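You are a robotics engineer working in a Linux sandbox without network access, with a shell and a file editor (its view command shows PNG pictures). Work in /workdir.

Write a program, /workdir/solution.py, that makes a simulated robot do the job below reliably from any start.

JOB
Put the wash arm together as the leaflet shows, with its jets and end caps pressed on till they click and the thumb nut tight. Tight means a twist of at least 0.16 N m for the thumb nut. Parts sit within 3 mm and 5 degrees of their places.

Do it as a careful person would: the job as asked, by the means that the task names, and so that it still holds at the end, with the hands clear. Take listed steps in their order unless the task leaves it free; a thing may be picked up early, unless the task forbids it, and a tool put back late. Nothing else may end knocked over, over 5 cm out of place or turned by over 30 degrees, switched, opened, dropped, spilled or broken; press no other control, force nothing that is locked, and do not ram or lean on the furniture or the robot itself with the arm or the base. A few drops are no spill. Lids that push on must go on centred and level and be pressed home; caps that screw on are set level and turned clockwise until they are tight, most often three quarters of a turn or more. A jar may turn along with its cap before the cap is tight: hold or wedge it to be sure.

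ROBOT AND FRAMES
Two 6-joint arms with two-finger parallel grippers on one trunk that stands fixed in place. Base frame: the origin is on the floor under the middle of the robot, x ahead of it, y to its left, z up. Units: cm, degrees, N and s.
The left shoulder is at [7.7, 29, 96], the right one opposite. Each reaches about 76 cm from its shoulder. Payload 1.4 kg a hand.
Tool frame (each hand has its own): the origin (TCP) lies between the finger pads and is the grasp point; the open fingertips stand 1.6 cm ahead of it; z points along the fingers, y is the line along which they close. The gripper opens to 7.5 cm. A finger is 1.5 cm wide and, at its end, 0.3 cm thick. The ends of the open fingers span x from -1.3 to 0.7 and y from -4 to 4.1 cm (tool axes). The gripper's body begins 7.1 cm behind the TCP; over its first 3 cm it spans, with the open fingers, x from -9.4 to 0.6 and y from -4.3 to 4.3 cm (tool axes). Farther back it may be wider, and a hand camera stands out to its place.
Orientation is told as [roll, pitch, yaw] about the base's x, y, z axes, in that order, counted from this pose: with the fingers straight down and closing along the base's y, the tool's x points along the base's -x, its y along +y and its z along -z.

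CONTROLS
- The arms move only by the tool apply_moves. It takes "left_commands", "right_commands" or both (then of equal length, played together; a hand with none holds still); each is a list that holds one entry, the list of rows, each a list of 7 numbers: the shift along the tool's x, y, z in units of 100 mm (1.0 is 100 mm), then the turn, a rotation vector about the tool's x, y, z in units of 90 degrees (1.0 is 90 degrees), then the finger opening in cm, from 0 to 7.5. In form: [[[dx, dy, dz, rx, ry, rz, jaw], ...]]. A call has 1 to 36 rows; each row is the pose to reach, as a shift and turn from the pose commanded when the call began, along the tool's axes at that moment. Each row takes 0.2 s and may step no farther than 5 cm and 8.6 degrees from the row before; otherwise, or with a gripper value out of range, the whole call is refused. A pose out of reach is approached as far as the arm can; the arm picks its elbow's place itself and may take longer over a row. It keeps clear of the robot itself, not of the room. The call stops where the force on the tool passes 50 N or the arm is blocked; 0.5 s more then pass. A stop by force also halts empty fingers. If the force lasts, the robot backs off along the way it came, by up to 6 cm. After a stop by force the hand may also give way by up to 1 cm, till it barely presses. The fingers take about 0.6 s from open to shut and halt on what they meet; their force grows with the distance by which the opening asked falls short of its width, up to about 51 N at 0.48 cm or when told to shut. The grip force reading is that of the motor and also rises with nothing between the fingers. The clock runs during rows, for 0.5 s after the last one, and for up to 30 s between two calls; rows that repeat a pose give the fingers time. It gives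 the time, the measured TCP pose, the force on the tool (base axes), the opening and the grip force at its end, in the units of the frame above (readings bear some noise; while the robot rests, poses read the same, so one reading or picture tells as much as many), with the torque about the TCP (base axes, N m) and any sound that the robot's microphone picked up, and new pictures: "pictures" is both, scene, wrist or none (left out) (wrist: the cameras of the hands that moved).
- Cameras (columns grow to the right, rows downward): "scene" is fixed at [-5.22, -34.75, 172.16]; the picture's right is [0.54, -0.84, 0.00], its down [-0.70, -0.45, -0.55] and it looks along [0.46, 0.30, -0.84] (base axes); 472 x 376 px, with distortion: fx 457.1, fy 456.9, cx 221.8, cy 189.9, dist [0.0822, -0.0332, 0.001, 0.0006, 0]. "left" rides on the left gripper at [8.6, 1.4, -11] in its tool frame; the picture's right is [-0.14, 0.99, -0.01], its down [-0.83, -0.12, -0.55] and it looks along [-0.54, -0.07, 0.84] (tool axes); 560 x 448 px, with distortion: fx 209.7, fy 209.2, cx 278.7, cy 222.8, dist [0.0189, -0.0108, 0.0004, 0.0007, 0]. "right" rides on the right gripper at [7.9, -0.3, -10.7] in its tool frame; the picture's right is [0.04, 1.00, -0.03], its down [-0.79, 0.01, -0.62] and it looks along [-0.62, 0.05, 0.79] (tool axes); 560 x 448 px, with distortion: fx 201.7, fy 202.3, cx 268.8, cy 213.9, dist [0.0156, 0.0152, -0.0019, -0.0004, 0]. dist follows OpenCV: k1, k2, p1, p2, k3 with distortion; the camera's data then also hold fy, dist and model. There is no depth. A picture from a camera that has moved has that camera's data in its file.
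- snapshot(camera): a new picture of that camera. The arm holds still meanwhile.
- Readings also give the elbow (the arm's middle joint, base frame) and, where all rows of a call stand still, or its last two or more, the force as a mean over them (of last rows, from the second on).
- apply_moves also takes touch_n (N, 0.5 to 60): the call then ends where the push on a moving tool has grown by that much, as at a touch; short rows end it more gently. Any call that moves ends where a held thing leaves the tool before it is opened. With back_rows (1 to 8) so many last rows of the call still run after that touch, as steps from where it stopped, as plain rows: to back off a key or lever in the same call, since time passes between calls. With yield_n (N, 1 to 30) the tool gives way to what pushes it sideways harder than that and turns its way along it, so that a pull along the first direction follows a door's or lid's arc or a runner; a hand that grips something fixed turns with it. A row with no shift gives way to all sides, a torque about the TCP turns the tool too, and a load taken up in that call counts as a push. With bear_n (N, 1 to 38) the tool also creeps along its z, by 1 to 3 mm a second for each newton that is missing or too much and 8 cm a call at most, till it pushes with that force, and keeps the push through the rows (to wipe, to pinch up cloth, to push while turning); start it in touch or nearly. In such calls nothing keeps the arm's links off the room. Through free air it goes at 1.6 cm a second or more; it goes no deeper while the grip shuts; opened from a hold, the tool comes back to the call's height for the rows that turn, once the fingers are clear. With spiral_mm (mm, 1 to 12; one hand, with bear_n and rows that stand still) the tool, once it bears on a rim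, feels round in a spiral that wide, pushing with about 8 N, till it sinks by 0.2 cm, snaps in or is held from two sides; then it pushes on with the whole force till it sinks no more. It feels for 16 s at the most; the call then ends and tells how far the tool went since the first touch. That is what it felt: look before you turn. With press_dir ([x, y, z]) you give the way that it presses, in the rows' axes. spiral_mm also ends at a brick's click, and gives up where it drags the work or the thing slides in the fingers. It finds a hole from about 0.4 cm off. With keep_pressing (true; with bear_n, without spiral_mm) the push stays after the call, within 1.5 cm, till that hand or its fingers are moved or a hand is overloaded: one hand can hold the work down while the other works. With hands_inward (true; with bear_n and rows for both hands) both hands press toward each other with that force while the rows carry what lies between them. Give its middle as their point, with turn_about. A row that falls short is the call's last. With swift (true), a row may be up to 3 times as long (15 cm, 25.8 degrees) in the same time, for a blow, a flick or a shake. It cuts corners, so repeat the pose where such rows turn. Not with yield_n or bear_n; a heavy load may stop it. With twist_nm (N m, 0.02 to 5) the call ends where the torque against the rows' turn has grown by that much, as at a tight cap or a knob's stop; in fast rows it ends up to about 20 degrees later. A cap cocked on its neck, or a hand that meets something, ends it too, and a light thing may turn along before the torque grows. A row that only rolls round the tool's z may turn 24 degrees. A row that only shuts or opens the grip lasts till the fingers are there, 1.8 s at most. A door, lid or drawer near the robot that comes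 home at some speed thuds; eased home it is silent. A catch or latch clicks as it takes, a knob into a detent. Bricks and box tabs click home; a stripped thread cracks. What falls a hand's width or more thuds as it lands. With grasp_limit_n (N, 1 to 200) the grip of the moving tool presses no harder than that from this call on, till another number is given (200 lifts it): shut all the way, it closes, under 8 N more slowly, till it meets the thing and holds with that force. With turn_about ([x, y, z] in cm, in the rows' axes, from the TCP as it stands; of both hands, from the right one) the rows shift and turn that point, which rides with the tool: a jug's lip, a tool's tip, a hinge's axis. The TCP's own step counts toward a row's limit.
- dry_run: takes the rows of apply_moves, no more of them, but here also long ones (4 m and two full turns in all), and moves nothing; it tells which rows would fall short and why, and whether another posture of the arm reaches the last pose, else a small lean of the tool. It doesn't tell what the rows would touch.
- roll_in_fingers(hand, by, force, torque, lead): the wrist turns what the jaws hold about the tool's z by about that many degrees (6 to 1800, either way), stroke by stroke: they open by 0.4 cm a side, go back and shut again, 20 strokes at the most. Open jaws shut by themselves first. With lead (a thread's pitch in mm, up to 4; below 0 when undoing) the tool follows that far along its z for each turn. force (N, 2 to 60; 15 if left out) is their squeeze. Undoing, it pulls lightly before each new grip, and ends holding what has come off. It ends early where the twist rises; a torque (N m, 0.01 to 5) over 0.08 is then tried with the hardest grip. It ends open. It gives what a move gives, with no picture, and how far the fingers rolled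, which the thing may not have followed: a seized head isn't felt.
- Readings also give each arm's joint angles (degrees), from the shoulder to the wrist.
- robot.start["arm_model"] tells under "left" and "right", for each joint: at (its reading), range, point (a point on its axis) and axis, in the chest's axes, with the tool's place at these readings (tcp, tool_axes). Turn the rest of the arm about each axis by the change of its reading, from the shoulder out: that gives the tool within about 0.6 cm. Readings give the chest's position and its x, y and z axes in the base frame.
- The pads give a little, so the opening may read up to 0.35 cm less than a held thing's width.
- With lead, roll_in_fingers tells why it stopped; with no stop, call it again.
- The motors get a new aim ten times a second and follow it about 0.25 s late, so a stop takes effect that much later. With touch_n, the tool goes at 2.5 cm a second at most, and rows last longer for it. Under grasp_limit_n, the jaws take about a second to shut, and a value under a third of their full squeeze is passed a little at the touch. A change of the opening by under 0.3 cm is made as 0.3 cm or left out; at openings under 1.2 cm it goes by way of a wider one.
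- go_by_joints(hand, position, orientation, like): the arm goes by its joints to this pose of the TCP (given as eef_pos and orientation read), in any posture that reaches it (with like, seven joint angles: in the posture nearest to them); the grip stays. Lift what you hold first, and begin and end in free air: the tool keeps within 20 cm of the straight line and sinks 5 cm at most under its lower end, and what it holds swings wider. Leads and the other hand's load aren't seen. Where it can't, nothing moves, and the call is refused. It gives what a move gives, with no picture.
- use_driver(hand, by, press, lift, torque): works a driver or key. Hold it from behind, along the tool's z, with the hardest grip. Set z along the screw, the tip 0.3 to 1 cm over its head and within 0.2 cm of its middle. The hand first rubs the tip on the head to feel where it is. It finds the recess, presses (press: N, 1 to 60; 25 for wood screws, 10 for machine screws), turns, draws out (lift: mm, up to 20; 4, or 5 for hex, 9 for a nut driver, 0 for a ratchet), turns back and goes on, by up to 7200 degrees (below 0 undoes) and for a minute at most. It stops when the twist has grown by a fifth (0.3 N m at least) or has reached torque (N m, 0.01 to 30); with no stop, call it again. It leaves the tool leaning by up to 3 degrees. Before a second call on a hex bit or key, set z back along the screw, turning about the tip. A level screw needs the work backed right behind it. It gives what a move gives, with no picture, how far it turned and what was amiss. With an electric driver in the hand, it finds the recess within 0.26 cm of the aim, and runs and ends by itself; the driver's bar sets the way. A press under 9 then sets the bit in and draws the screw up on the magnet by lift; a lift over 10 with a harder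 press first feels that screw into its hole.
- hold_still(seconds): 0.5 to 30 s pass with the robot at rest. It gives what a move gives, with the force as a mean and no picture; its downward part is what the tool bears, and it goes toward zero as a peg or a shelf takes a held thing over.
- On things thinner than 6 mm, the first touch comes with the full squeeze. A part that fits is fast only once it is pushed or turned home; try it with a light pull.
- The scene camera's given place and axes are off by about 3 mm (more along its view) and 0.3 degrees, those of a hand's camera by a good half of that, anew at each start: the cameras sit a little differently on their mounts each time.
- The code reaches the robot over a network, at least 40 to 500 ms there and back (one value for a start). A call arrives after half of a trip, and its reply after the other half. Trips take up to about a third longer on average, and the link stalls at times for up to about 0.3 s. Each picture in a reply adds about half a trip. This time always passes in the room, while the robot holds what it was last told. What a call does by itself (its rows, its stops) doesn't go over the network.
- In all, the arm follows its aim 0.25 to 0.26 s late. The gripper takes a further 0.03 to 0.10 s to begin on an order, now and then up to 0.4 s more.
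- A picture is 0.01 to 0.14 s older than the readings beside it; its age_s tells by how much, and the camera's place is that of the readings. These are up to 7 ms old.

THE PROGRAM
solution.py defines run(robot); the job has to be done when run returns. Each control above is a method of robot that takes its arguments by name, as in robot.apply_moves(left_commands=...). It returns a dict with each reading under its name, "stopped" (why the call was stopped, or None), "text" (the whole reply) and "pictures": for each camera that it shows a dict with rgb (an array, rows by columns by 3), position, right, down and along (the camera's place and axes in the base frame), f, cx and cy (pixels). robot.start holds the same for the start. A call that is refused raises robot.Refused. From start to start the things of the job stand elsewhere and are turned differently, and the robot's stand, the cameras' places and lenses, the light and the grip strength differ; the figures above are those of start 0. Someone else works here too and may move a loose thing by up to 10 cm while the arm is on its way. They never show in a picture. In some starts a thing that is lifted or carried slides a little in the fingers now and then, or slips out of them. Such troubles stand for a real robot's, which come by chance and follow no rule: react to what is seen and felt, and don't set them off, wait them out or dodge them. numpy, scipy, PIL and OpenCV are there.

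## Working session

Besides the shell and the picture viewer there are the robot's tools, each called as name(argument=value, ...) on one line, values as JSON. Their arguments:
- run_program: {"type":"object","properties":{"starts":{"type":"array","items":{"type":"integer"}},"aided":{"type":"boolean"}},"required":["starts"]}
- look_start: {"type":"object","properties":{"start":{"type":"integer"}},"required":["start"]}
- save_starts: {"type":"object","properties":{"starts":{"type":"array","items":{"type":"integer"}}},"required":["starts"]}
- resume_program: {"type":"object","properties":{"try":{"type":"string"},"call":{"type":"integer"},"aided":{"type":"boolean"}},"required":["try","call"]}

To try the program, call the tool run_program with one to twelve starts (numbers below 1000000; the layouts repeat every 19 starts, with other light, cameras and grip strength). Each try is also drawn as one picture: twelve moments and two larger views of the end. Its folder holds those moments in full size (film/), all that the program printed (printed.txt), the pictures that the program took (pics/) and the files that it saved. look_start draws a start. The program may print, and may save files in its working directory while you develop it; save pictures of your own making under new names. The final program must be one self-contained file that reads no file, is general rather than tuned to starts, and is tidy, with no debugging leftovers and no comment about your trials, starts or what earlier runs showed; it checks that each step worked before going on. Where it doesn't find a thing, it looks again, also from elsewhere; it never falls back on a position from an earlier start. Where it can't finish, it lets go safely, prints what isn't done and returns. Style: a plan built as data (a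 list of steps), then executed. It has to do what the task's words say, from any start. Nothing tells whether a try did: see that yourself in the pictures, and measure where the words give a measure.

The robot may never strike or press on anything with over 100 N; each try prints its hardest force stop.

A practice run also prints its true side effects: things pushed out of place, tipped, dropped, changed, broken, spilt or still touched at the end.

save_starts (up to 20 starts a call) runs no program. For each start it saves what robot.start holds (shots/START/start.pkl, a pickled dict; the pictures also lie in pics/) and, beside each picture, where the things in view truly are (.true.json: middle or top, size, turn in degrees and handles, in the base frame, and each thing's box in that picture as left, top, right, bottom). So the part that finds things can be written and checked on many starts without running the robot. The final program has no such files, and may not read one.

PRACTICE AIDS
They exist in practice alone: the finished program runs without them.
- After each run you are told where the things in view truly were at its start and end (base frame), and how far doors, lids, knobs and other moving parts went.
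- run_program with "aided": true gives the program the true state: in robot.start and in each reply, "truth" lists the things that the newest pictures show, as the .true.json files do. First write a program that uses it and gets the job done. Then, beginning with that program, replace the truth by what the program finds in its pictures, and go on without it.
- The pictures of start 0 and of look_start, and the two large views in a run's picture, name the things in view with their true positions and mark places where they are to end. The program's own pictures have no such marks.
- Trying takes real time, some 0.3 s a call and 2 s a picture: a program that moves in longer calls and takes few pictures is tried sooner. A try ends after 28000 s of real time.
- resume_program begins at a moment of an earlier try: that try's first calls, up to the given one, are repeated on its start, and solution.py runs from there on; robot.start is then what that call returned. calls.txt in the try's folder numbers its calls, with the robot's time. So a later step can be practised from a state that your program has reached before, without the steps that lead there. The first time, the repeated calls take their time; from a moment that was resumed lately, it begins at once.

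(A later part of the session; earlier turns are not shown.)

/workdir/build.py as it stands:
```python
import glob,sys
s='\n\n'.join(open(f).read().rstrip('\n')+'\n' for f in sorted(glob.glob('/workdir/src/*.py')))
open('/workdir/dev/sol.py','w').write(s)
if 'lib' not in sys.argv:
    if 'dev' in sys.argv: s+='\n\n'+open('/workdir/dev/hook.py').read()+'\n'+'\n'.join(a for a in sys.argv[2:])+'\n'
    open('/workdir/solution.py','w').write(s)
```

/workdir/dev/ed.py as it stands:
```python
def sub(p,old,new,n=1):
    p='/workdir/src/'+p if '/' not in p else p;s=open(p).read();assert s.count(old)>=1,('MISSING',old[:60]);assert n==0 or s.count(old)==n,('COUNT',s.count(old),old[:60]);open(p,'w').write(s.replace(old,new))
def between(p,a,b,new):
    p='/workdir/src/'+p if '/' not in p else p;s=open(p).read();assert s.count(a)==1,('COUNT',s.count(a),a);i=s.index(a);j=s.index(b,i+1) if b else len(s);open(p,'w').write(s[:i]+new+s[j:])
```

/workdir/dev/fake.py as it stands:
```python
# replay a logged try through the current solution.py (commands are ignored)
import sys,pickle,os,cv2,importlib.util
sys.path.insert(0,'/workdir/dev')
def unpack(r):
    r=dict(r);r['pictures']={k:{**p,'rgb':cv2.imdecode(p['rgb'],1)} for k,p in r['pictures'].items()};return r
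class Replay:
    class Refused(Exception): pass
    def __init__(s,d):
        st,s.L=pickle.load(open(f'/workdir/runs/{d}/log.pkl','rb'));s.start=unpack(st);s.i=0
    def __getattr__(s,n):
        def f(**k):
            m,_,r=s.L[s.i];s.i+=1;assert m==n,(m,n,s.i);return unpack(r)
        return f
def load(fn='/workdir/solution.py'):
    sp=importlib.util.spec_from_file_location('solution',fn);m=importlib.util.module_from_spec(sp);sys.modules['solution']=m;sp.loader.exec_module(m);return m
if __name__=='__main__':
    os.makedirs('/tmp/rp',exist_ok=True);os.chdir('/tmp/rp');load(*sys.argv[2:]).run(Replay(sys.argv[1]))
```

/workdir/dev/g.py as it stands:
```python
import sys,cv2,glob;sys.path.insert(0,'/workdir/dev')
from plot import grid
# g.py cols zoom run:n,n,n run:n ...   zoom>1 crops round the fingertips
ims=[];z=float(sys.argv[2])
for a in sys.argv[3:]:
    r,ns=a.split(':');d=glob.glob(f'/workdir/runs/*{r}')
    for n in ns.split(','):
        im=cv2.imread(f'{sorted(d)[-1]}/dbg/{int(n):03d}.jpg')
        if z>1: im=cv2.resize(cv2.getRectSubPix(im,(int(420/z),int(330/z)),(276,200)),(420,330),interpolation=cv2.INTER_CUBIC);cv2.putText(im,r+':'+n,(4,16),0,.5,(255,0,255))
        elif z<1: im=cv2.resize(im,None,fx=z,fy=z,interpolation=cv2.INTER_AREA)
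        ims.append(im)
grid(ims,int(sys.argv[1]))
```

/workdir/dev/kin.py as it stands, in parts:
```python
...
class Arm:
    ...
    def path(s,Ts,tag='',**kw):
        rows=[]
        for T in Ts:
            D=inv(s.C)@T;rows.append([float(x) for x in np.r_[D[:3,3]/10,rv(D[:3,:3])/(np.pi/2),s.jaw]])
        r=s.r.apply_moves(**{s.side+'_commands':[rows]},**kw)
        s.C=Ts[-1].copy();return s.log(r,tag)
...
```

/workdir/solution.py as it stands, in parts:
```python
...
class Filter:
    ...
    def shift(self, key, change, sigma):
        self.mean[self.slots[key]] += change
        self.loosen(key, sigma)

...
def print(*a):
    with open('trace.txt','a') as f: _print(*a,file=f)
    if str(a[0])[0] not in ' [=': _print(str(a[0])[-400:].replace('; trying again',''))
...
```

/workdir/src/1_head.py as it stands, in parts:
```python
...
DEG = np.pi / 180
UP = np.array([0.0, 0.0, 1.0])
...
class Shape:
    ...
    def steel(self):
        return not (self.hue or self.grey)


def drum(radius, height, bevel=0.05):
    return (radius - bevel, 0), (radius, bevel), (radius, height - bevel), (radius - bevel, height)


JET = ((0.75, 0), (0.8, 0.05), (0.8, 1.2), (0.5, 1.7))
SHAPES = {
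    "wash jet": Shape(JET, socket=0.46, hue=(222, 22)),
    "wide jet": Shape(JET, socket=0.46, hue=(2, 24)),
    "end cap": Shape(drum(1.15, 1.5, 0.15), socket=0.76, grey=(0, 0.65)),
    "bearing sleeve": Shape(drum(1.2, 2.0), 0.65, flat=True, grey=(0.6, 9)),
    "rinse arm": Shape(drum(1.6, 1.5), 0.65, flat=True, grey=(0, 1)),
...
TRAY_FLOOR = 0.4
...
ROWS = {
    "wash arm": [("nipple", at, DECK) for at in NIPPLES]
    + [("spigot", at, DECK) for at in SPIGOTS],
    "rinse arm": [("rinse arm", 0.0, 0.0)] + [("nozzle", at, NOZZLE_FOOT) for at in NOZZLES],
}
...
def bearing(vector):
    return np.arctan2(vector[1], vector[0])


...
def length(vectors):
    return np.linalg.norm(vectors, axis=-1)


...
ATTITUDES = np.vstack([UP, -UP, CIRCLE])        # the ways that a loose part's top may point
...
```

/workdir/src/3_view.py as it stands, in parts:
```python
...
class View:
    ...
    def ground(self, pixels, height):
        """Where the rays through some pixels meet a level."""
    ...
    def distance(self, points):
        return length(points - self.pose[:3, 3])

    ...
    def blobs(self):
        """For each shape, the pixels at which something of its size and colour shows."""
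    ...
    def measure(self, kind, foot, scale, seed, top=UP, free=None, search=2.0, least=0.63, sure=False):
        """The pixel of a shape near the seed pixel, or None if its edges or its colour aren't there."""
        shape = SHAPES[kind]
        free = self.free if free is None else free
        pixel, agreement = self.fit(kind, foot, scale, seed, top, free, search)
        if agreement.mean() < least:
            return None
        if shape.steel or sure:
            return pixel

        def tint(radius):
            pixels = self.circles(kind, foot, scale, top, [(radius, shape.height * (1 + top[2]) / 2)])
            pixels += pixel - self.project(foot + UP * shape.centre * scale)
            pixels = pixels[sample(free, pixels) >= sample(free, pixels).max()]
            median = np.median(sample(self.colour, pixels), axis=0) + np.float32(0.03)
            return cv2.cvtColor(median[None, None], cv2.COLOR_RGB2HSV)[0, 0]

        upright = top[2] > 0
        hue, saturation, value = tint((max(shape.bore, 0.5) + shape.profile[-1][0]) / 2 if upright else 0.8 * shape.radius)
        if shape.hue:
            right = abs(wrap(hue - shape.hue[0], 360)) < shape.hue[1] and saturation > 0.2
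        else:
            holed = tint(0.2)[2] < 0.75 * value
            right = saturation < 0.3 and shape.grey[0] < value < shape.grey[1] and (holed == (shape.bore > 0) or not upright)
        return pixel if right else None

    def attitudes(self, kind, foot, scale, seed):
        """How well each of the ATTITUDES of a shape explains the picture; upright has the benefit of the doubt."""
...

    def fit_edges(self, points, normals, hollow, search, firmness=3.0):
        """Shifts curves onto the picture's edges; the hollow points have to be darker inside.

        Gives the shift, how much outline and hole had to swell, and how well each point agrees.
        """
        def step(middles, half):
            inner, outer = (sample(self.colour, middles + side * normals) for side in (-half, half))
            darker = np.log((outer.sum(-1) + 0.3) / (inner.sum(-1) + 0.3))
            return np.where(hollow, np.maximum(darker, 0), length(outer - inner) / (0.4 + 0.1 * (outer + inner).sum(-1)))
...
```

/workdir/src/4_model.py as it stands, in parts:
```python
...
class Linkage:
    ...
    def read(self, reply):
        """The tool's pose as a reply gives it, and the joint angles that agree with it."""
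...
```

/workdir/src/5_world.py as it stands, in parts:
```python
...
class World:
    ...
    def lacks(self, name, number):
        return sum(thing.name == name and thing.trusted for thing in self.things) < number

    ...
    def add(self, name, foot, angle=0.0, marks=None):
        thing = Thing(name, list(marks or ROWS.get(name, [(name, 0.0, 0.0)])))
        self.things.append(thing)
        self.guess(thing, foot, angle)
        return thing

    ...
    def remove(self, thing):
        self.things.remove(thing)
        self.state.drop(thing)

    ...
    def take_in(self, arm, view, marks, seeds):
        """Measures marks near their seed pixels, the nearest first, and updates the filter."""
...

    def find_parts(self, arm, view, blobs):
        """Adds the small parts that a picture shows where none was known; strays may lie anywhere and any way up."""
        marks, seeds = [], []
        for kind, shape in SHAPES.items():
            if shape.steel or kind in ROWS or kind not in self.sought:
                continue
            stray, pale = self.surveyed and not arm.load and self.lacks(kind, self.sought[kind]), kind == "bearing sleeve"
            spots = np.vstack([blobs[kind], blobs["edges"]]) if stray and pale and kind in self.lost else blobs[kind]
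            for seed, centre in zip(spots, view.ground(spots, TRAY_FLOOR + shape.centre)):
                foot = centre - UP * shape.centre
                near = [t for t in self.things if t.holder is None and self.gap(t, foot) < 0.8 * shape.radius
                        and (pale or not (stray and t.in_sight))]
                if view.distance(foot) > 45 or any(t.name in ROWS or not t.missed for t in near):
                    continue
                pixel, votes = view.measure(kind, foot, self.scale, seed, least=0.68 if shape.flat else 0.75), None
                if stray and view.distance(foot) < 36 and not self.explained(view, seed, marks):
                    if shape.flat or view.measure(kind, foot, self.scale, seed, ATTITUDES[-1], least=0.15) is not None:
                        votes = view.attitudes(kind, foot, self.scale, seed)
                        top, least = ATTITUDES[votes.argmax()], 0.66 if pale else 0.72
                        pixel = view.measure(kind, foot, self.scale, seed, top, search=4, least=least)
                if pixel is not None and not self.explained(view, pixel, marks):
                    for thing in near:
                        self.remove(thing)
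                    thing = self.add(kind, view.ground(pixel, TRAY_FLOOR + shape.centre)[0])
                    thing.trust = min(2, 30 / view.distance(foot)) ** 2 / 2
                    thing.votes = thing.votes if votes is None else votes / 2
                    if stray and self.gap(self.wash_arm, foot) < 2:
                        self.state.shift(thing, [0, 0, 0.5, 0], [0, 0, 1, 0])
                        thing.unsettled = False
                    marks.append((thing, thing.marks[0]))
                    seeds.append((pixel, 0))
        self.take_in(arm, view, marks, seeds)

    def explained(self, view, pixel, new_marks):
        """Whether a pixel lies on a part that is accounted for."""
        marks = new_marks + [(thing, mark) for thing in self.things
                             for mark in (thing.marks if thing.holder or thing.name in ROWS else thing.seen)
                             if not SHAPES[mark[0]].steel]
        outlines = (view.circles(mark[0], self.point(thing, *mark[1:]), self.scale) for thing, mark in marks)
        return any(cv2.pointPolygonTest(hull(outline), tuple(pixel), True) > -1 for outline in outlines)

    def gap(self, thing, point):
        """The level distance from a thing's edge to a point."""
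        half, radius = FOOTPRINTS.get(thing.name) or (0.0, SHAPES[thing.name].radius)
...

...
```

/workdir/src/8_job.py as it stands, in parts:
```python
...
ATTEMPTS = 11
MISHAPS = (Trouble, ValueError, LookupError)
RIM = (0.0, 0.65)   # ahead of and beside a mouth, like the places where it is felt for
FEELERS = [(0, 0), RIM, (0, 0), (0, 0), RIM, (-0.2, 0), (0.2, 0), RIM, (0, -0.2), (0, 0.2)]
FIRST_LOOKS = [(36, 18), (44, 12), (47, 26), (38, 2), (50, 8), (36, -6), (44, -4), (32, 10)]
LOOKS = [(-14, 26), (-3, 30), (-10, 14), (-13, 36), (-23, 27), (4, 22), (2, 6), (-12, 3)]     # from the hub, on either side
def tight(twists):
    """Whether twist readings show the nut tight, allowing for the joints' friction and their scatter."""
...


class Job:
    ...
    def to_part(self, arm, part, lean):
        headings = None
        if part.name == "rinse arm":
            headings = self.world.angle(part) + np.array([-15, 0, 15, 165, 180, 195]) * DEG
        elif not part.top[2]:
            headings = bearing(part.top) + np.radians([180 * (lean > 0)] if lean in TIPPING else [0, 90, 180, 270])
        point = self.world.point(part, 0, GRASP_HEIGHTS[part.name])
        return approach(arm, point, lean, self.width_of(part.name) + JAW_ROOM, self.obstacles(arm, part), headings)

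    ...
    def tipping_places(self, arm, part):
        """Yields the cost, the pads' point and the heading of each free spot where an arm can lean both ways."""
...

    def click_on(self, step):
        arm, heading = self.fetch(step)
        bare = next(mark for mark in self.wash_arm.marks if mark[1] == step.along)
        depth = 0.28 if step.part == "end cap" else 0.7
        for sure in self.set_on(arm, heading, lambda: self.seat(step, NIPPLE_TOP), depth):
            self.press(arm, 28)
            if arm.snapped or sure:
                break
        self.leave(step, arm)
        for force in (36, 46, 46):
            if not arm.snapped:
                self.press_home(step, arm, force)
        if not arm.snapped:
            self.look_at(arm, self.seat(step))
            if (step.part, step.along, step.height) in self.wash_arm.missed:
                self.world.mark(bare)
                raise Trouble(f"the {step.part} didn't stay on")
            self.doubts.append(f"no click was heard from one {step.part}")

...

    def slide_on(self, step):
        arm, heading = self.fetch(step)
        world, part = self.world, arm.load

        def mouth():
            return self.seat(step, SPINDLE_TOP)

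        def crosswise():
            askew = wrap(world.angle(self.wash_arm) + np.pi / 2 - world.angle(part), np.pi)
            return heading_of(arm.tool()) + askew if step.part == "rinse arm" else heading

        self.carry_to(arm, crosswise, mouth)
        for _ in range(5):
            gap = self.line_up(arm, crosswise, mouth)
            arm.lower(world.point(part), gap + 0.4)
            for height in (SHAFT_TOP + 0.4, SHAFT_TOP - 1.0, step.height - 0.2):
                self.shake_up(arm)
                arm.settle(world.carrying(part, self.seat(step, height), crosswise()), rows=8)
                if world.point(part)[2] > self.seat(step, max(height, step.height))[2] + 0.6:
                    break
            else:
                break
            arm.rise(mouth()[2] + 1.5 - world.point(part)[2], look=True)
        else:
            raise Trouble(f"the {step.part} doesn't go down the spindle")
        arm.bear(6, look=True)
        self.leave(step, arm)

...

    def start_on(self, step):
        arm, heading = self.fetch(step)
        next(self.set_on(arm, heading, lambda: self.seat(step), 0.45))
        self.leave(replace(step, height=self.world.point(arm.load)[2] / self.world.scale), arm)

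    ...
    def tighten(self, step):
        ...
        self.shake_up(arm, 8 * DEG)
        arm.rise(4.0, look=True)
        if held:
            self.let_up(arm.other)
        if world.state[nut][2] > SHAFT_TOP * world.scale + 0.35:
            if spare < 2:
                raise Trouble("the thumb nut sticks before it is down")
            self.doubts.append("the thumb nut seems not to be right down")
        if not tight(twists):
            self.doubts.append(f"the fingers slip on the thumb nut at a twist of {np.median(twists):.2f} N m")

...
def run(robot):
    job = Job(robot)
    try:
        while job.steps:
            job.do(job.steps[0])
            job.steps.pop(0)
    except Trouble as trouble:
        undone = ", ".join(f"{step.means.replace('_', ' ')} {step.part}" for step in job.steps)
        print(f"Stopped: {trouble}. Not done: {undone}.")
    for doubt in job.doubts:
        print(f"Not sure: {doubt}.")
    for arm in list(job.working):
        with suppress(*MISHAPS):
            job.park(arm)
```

```bash
cd /workdir; python3 dev/g.py 2 0.9 032_start52:144 033_start44:156; for r in 017_start7 023_start12 023_start22 023_start27; do grep -B3 -m1 "slipped out" runs/$r/trace.txt | sed 's/  */ /g' | cut -c1-110 | head -3;  grep -A3 -m1 "slipped out" runs/$r/trace.txt | grep rise | cut -c1-70; done
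```

```text
 #56 c95 l recover.rise pad[56.67 25.15 7.76] w0.00 wash 2/0 parts 1/0 load 0/0 in[0.27 0. 2.28] rel[28.37 -1.
[95 238s] hand_over L 22 L 14
 #57 c98 l hand_over.travel pad[42.94 6.63 7.81] w0.00 wash 7/0 parts 6/3 load 0/0 in[0.25 0. 2.31] rel[6.59 6
 #85 c160 r line_up.hover pad[46.01 6.82 3.97] w1.57 wash 8/0 parts 5/0 load 1/0 in[0.36 0.01 1.86] rel[-5.6 0
 #86 c161 r line_up.hover pad[46.22 6.94 4.34] w1.57 wash 8/0 parts 5/1 load 1/0 in[0.36 0.01 1.86] rel[-5.41 
 STOP stopped in row 10 (right hand): the held thing left the tool; the commanded pose is now the measured one
  #87 c167 r recover.rise pad[45.21  6.1   7.77] w1.01 wash 9/0 parts 
 #51 c89 l pick.hover pad[33.32 7.73 0.9 ] w2.86 wash 1/0 parts 1/0 off[-0.07 0.04 0.06] 1/0
 #52 c91 l pick.look pad[33.33 7.71 0.92] w1.36 wash 1/0 parts 1/0 off[-0.07 0.05 0.07] 1/0
 STOP stopped in row 11 (left hand): the held thing left the tool; the commanded pose is now the measured one 
  #53 c98 l recover.rise pad[36.16 24.77 12.35] w1.00 wash 7/0 parts 2
 #70 c134 l pick.look pad[43.26 -0.03 1.01] w1.57 wash 1/0 parts 1/0 off[ 0.05 -0.04 0.06] 1/0
 HEARD thud call 136
 STOP stopped in row 10 (left hand): the held thing left the tool; the commanded pose is now the measured one 
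  #71 c141 l recover.rise pad[42.87 15.97 14.98] w1.00 wash 6/0 parts 
```

View /workdir/v/a.png

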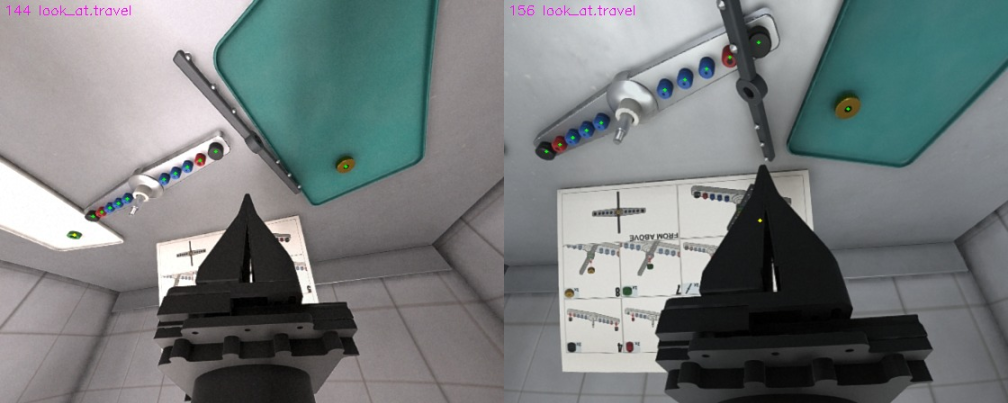

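```bash
cd /workdir; python3 build.py; python3 - <<'E'
import ast,re,collections
s=open('solution.py').read();t=ast.parse(s)
names=collections.Counter(re.findall(r'[A-Za-z_]\w*',s))
for n in ast.walk(t):
    if isinstance(n,(ast.FunctionDef,ast.ClassDef)) and names[n.name]<2: print('unused def',n.name)
    if isinstance(n,ast.FunctionDef):
        st={x.id for x in ast.walk(n) if isinstance(x,ast.Name) and isinstance(x.ctx,ast.Store)}|{a.arg for a in n.args.args};ld={x.id for x in ast.walk(n) if isinstance(x,ast.Name) and isinstance(x.ctx,ast.Load)}
        if st-ld-{'_','self'}: print('unused local',n.name,st-ld-{'_','self'})
for n in t.body:
    if isinstance(n,ast.Assign):
        for x in ast.walk(n.targets[0]):
            if isinstance(x,ast.Name) and names[x.id]<2: print('unused const',x.id)
st={x.attr for x in ast.walk(t) if isinstance(x,ast.Attribute) and isinstance(x.ctx,ast.Store)};ld={x.attr for x in ast.walk(t) if isinstance(x,ast.Attribute) and isinstance(x.ctx,ast.Load)}
print('attrs',st-ld)
ld|={x.id for x in ast.walk(t) if isinstance(x,ast.Name)}
print('defs',{n.name for n in ast.walk(t) if isinstance(n,ast.FunctionDef)}-ld)
E
awk 'length>120{print FILENAME": "FNR": "$0}' src/*.py; cat src/4_model.py
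```

```text
unused def __getitem__
attrs set()
defs {'click_on', 'tighten', 'slide_on', 'straighten', 'start_on', '__getitem__', '__init__'}
src/3_view.py: 212:         hue, saturation, value = tint((max(shape.bore, 0.5) + shape.profile[-1][0]) / 2 if upright else 0.8 * shape.radius)
src/3_view.py: 217:             right = saturation < 0.3 and shape.grey[0] < value < shape.grey[1] and (holed == (shape.bore > 0) or not upright)
src/3_view.py: 242:             return np.where(hollow, np.maximum(darker, 0), length(outer - inner) / (0.4 + 0.1 * (outer + inner).sum(-1)))
src/5_world.py: 336:             stray, pale = self.surveyed and not arm.load and self.lacks(kind, self.sought[kind]), kind == "bearing sleeve"
src/8_job.py: 31: LOOKS = [(-14, 26), (-3, 30), (-10, 14), (-13, 36), (-23, 27), (4, 22), (2, 6), (-12, 3)]     # from the hub, on either side
src/8_job.py: 112:                 if part in set(world.things) - checked and not part.trusted and world.lacks(part.name, numbers.get(part.name, 0)):
src/8_job.py: 257:             return sum(max(length(spot - hand.links.base) - 38 - lean / (2.3 * DEG), 0) ** 2 / 50 for hand, lean in ways)
src/8_job.py: 296:             room = {arm: min((place[0] for place in self.tipping_places(arm, part)), default=np.inf) for arm in self.arms}
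# ---------------------------------------------------------------- the arms' geometry

class Linkage:
    """One arm's kinematics, both as its motors read them and as they truly are."""
    JOINTS = [0, 1, 3, 4, 5, 6]
    LEVER = 23.5    # from the wrist to the tool
    ERRORS = {      # mean and spread
        "offsets": (0, np.radians([0.25, 0.7, 0.6, 3.2, 1.6, 1.8])),
        "sag": (np.radians([-0.65, 0, -0.7, 0]), np.radians([0.6, 0.2, 0.8, 0.3])),
        "base": ([0, 0, 0, 0.2 * DEG, -0.85 * DEG], [0.3, 0.3, 0.3, 0.3 * DEG, 0.55 * DEG]),
        "field": (0, [0.09] * 3 + [0.08 * DEG] * 3),        # changes smoothly with the posture
        "play": (0, [0.18 * DEG]),                          # slack of the first joint
        "mount": (0, [0.2] * 3 + [0.2 * DEG] * 3),          # of the camera
    }

    def __init__(self, side, start, state):
        model, chest = start["arm_model"][side], np.array(start["chest position"])
        self.side, self.state = side, state
        self.zero = np.radians(model["at"])[self.JOINTS]
        self.limits = np.radians(model["range"])[self.JOINTS]
        self.pivots = np.array(model["point"])[self.JOINTS] + chest
        self.axes = np.array(model["axis"])[self.JOINTS]
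        self.axes /= length(self.axes)[:, None]
        axes = Rotation.from_matrix(np.transpose(model["tool_axes"])).as_matrix()
        self.home = pose(axes, model["tcp"] + chest)
        self.base = self.pivots[0] * [1, 1, 0]
        self.keys = [(side, name) for name in self.ERRORS] + ["table"]
        self.memo = None, None
        self.forget()

    def forget(self):
        for name, (mean, sigma) in self.ERRORS.items():
            self.state.add((self.side, name), mean, sigma)

    def moved(self, change):
        """Lets the errors that depend on the posture change with a move of the joints."""
        for name, way in ("field", length(change) / 0.8), ("play", abs(change[0]) / 0.02):
            self.state.fade((self.side, name), np.exp(-0.01 - way), self.ERRORS[name][1])

    def forward(self, joints):
        """The pose that the motors read at these joint angles, and its Jacobian."""
        chain, axes, pivots = np.eye(4), [], []
        for axis, pivot, angle in zip(self.axes, self.pivots, joints - self.zero):
            axes.append(chain[:3, :3] @ axis)
            pivots.append(apply(chain, pivot))
            rotation = turn(axis * angle)
            chain = chain @ pose(rotation, pivot - rotation @ pivot)
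        chain = chain @ self.home
        return chain, np.hstack([np.cross(axes, chain[:3, 3] - pivots), axes]).T

    def true(self, joints):
        """The tool's true pose in the table frame, and its Jacobian."""
        blocks = [self.state[key] for key in self.keys]
        inputs = np.concatenate([joints] + blocks).tobytes()
        if inputs != self.memo[0]:
            offsets, sag, base, field_error, play, _, table = blocks
            sags = sag * self.forward(joints)[1][2, 1:5] / 40
            # The readings make up for the wrist's offsets where the tool is straight ahead.
            tool, jacobian = self.forward(joints + offsets + np.r_[play + 0.3 * offsets[4], sags, 0])
            shift, tilt = base[:3] + [self.LEVER * offsets[3], 0, -table[0]], turn(np.r_[base[3:], 0])
            tool = pose(tilt, shift + self.pivots[0] - tilt @ self.pivots[0]) @ tool
            tool = pose(turn(field_error[3:]) @ tool[:3, :3], tool[:3, 3] + field_error[:3])
            self.memo = inputs, (tool, jacobian)
        return self.memo[1]

    def bend(self, joints):
        """The elbow's angle, as read or as it truly is, whichever is straighter."""
        straight, reach = 14 * DEG, 51.6
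        farther = max(self.LEVER * self.state[self.side, "offsets"][3] * np.cos(joints[0]), 0)
        return min(straight + 2 * np.arccos(min(np.cos((joints[2] - straight) / 2) + farther / reach, 1)), joints[2])

    def solve(self, goal, joints):
        """Joint angles near the given ones that bring the tool to a pose, or None."""
        for _ in range(20):
            tool, jacobian = self.true(joints)
            error = difference(goal, tool)
            if np.abs(error).max() < 1e-4:
                return joints
            step = np.linalg.solve(jacobian, error)
            joints = joints + step * min(1, 0.3 / np.abs(step).max())
        return None

    def read(self, reply):
        """The tool's pose as a reply gives it, and the joint angles that agree with it."""
        rotation = Rotation.from_euler("xyz", reply[f"{self.side}_orientation"], degrees=True)
        tool = pose(rotation.as_matrix() @ FINGERS_DOWN, reply[f"{self.side}_eef_pos"])
        joints = np.radians(reply[f"{self.side}_joint angles"])[self.JOINTS]
        rough, jacobian = self.forward(joints)
        weight = np.repeat([0.05 ** 2, 1.0], 3)
        normal = jacobian.T * weight @ jacobian + np.eye(6)
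        return tool, joints + np.linalg.solve(normal, jacobian.T * weight @ difference(tool, rough))
```

```bash
cd /workdir; python3 - <<'E'
import sys;sys.path.insert(0,'dev')
from ed import *
sub('3_view.py','''        upright = top[2] > 0
        hue, saturation, value = tint((max(shape.bore, 0.5) + shape.profile[-1][0]) / 2 if upright else 0.8 * shape.radius)
''','''        upright, on_top = top[2] > 0, (max(shape.bore, 0.5) + shape.profile[-1][0]) / 2
        hue, saturation, value = tint(on_top if upright else 0.8 * shape.radius)
''')
sub('3_view.py','''            right = saturation < 0.3 and shape.grey[0] < value < shape.grey[1] and (holed == (shape.bore > 0) or not upright)
''','''            right = (saturation < 0.3 and shape.grey[0] < value < shape.grey[1]
                     and (holed == (shape.bore > 0) or not upright))
''')
sub('3_view.py','''            return np.where(hollow, np.maximum(darker, 0), length(outer - inner) / (0.4 + 0.1 * (outer + inner).sum(-1)))
''','''            unlike = length(outer - inner) / (0.4 + 0.1 * (outer + inner).sum(-1))
            return np.where(hollow, np.maximum(darker, 0), unlike)
''')
between('5_world.py','    def find_parts(','    def explained(','''    def find_parts(self, arm, view, blobs):
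        """Adds the small parts that a picture shows where none was known; strays may lie anywhere and any way up."""
        marks, seeds = [], []
        for kind, shape in SHAPES.items():
            if shape.steel or kind in ROWS or kind not in self.sought:
                continue
            stray = self.surveyed and not arm.load and self.lacks(kind, self.sought[kind])
            spots = blobs[kind]
            if stray and shape.pale and kind in self.lost:
                spots = np.vstack([spots, blobs["edges"]])
            for seed, centre in zip(spots, view.ground(spots, TRAY_FLOOR + shape.centre)):
                foot = centre - UP * shape.centre
                near = [t for t in self.things if t.holder is None and self.gap(t, foot) < 0.8 * shape.radius
                        and (shape.pale or not (stray and t.in_sight))]
                if view.distance(foot) > 45 or any(t.name in ROWS or not t.missed for t in near):
                    continue
                any_way = stray and view.distance(foot) < 36 and not self.explained(view, seed, marks)
                pixel, votes = view.recognise(kind, foot, self.scale, seed, any_way)
                if pixel is None or self.explained(view, pixel, marks):
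                    continue
                for thing in near:
                    self.remove(thing)
                thing = self.add(kind, view.ground(pixel, TRAY_FLOOR + shape.centre)[0])
                thing.trust = min(2, 30 / view.distance(foot)) ** 2 / 2
                thing.votes = thing.votes if votes is None else votes / 2
                if stray and self.gap(self.wash_arm, foot) < 2:
                    self.state.shift(thing, [0, 0, 0.5, 0], [0, 0, 1, 0])
                    thing.unsettled = False
                marks.append((thing, thing.marks[0]))
                seeds.append((pixel, 0))
        self.take_in(arm, view, marks, seeds)

''')
sub('3_view.py','''    def fit_edges(''','''    def recognise(self, kind, foot, scale, seed, any_way):
        """The pixel of a new part near the seed pixel or None, and its attitudes if it may lie any way up."""
        shape = SHAPES[kind]
        if any_way and (shape.flat or self.measure(kind, foot, scale, seed, ATTITUDES[-1], least=0.15) is not None):
            votes = self.attitudes(kind, foot, scale, seed)
            top, least = ATTITUDES[votes.argmax()], 0.66 if shape.pale else 0.72
            return self.measure(kind, foot, scale, seed, top, search=4, least=least), votes
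        return self.measure(kind, foot, scale, seed, least=0.68 if shape.flat else 0.75), None

    def fit_edges(''')
sub('1_head.py','''        return not (self.hue or self.grey)
''','''        return not (self.hue or self.grey)

    @property
    def pale(self):
        """Whether it is hard to tell from steel by its colour."""
        return bool(self.grey and self.grey[0])
''')
sub('8_job.py','''LOOKS = [(-14, 26), (-3, 30), (-10, 14), (-13, 36), (-23, 27), (4, 22), (2, 6), (-12, 3)]     # from the hub, on either side
''','''# Where to look for parts: ahead of the wash arm's hub and to either side of it.
LOOKS = [(-14, 26), (-3, 30), (-10, 14), (-13, 36), (-23, 27), (4, 22), (2, 6), (-12, 3)]
''')
sub('8_job.py','''FIRST_LOOKS = ''','''# Where to look for the wash arm: all over the table before the robot.
FIRST_LOOKS = ''')
sub('8_job.py','''                if part in set(world.things) - checked and not part.trusted and world.lacks(part.name, numbers.get(part.name, 0)):
''','''                doubtful = part in world.things and part not in checked and not part.trusted
                if doubtful and world.lacks(part.name, numbers.get(part.name, 0)):
''')
sub('8_job.py','''            return sum(max(length(spot - hand.links.base) - 38 - lean / (2.3 * DEG), 0) ** 2 / 50 for hand, lean in ways)
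''','''            beyond = (length(spot - hand.links.base) - 38 - lean / (2.3 * DEG) for hand, lean in ways)
            return sum(max(distance, 0) ** 2 for distance in beyond) / 50
''')
sub('8_job.py','''            room = {arm: min((place[0] for place in self.tipping_places(arm, part)), default=np.inf) for arm in self.arms}
''','''            room = {arm: min((place[0] for place in self.tipping_places(arm, part)), default=np.inf)
                    for arm in self.arms}
''')
sub('8_job.py','MISHAPS = (Trouble, ValueError, LookupError)','MISHAPS = (Trouble, ValueError, LookupError, cv2.error)')
sub('8_job.py','''    def click_on(self, step):
''','''    def click_on(self, step):
        """Sets a jet or a cap on its seat and presses it till it clicks."""
''')
sub('8_job.py','''    def slide_on(self, step):
''','''    def slide_on(self, step):
        """Threads a part on the spindle and checks that it goes right down."""
''')
sub('8_job.py','''    def start_on(self, step):
''','''    def start_on(self, step):
        """Sets the nut level on the start of its thread."""
''')
sub('8_job.py','''        if not tight(twists):
            self.doubts.append(f"the fingers slip''','''        if tight(twists):
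            print(f"The thumb nut stood a twist of {max(twists):.2f} N m.")
        else:
            self.doubts.append(f"the fingers slip''')
sub('8_job.py','''        print(f"Stopped: {trouble}. Not done: {undone}.")
''','''        print(f"Stopped: {trouble}. Not done: {undone}.")
    else:
        print("All steps are done.")
''')
sub('8_job.py','''            headings = bearing(part.top) + np.radians''','''            headings = bearing(part.top) + np.radians''')
E
python3 build.py; python3 -c "import solution"; awk 'length>120' solution.py | wc -l; wc solution.py; cp -r src src_bak9; cd dev; timeout 550 python3 fake.py 027_start52 2>&1 | tail -5
```

```text
0
  2081  11953 102807 solution.py
The thumb nut stood a twist of 0.46 N m.
All steps are done.
```

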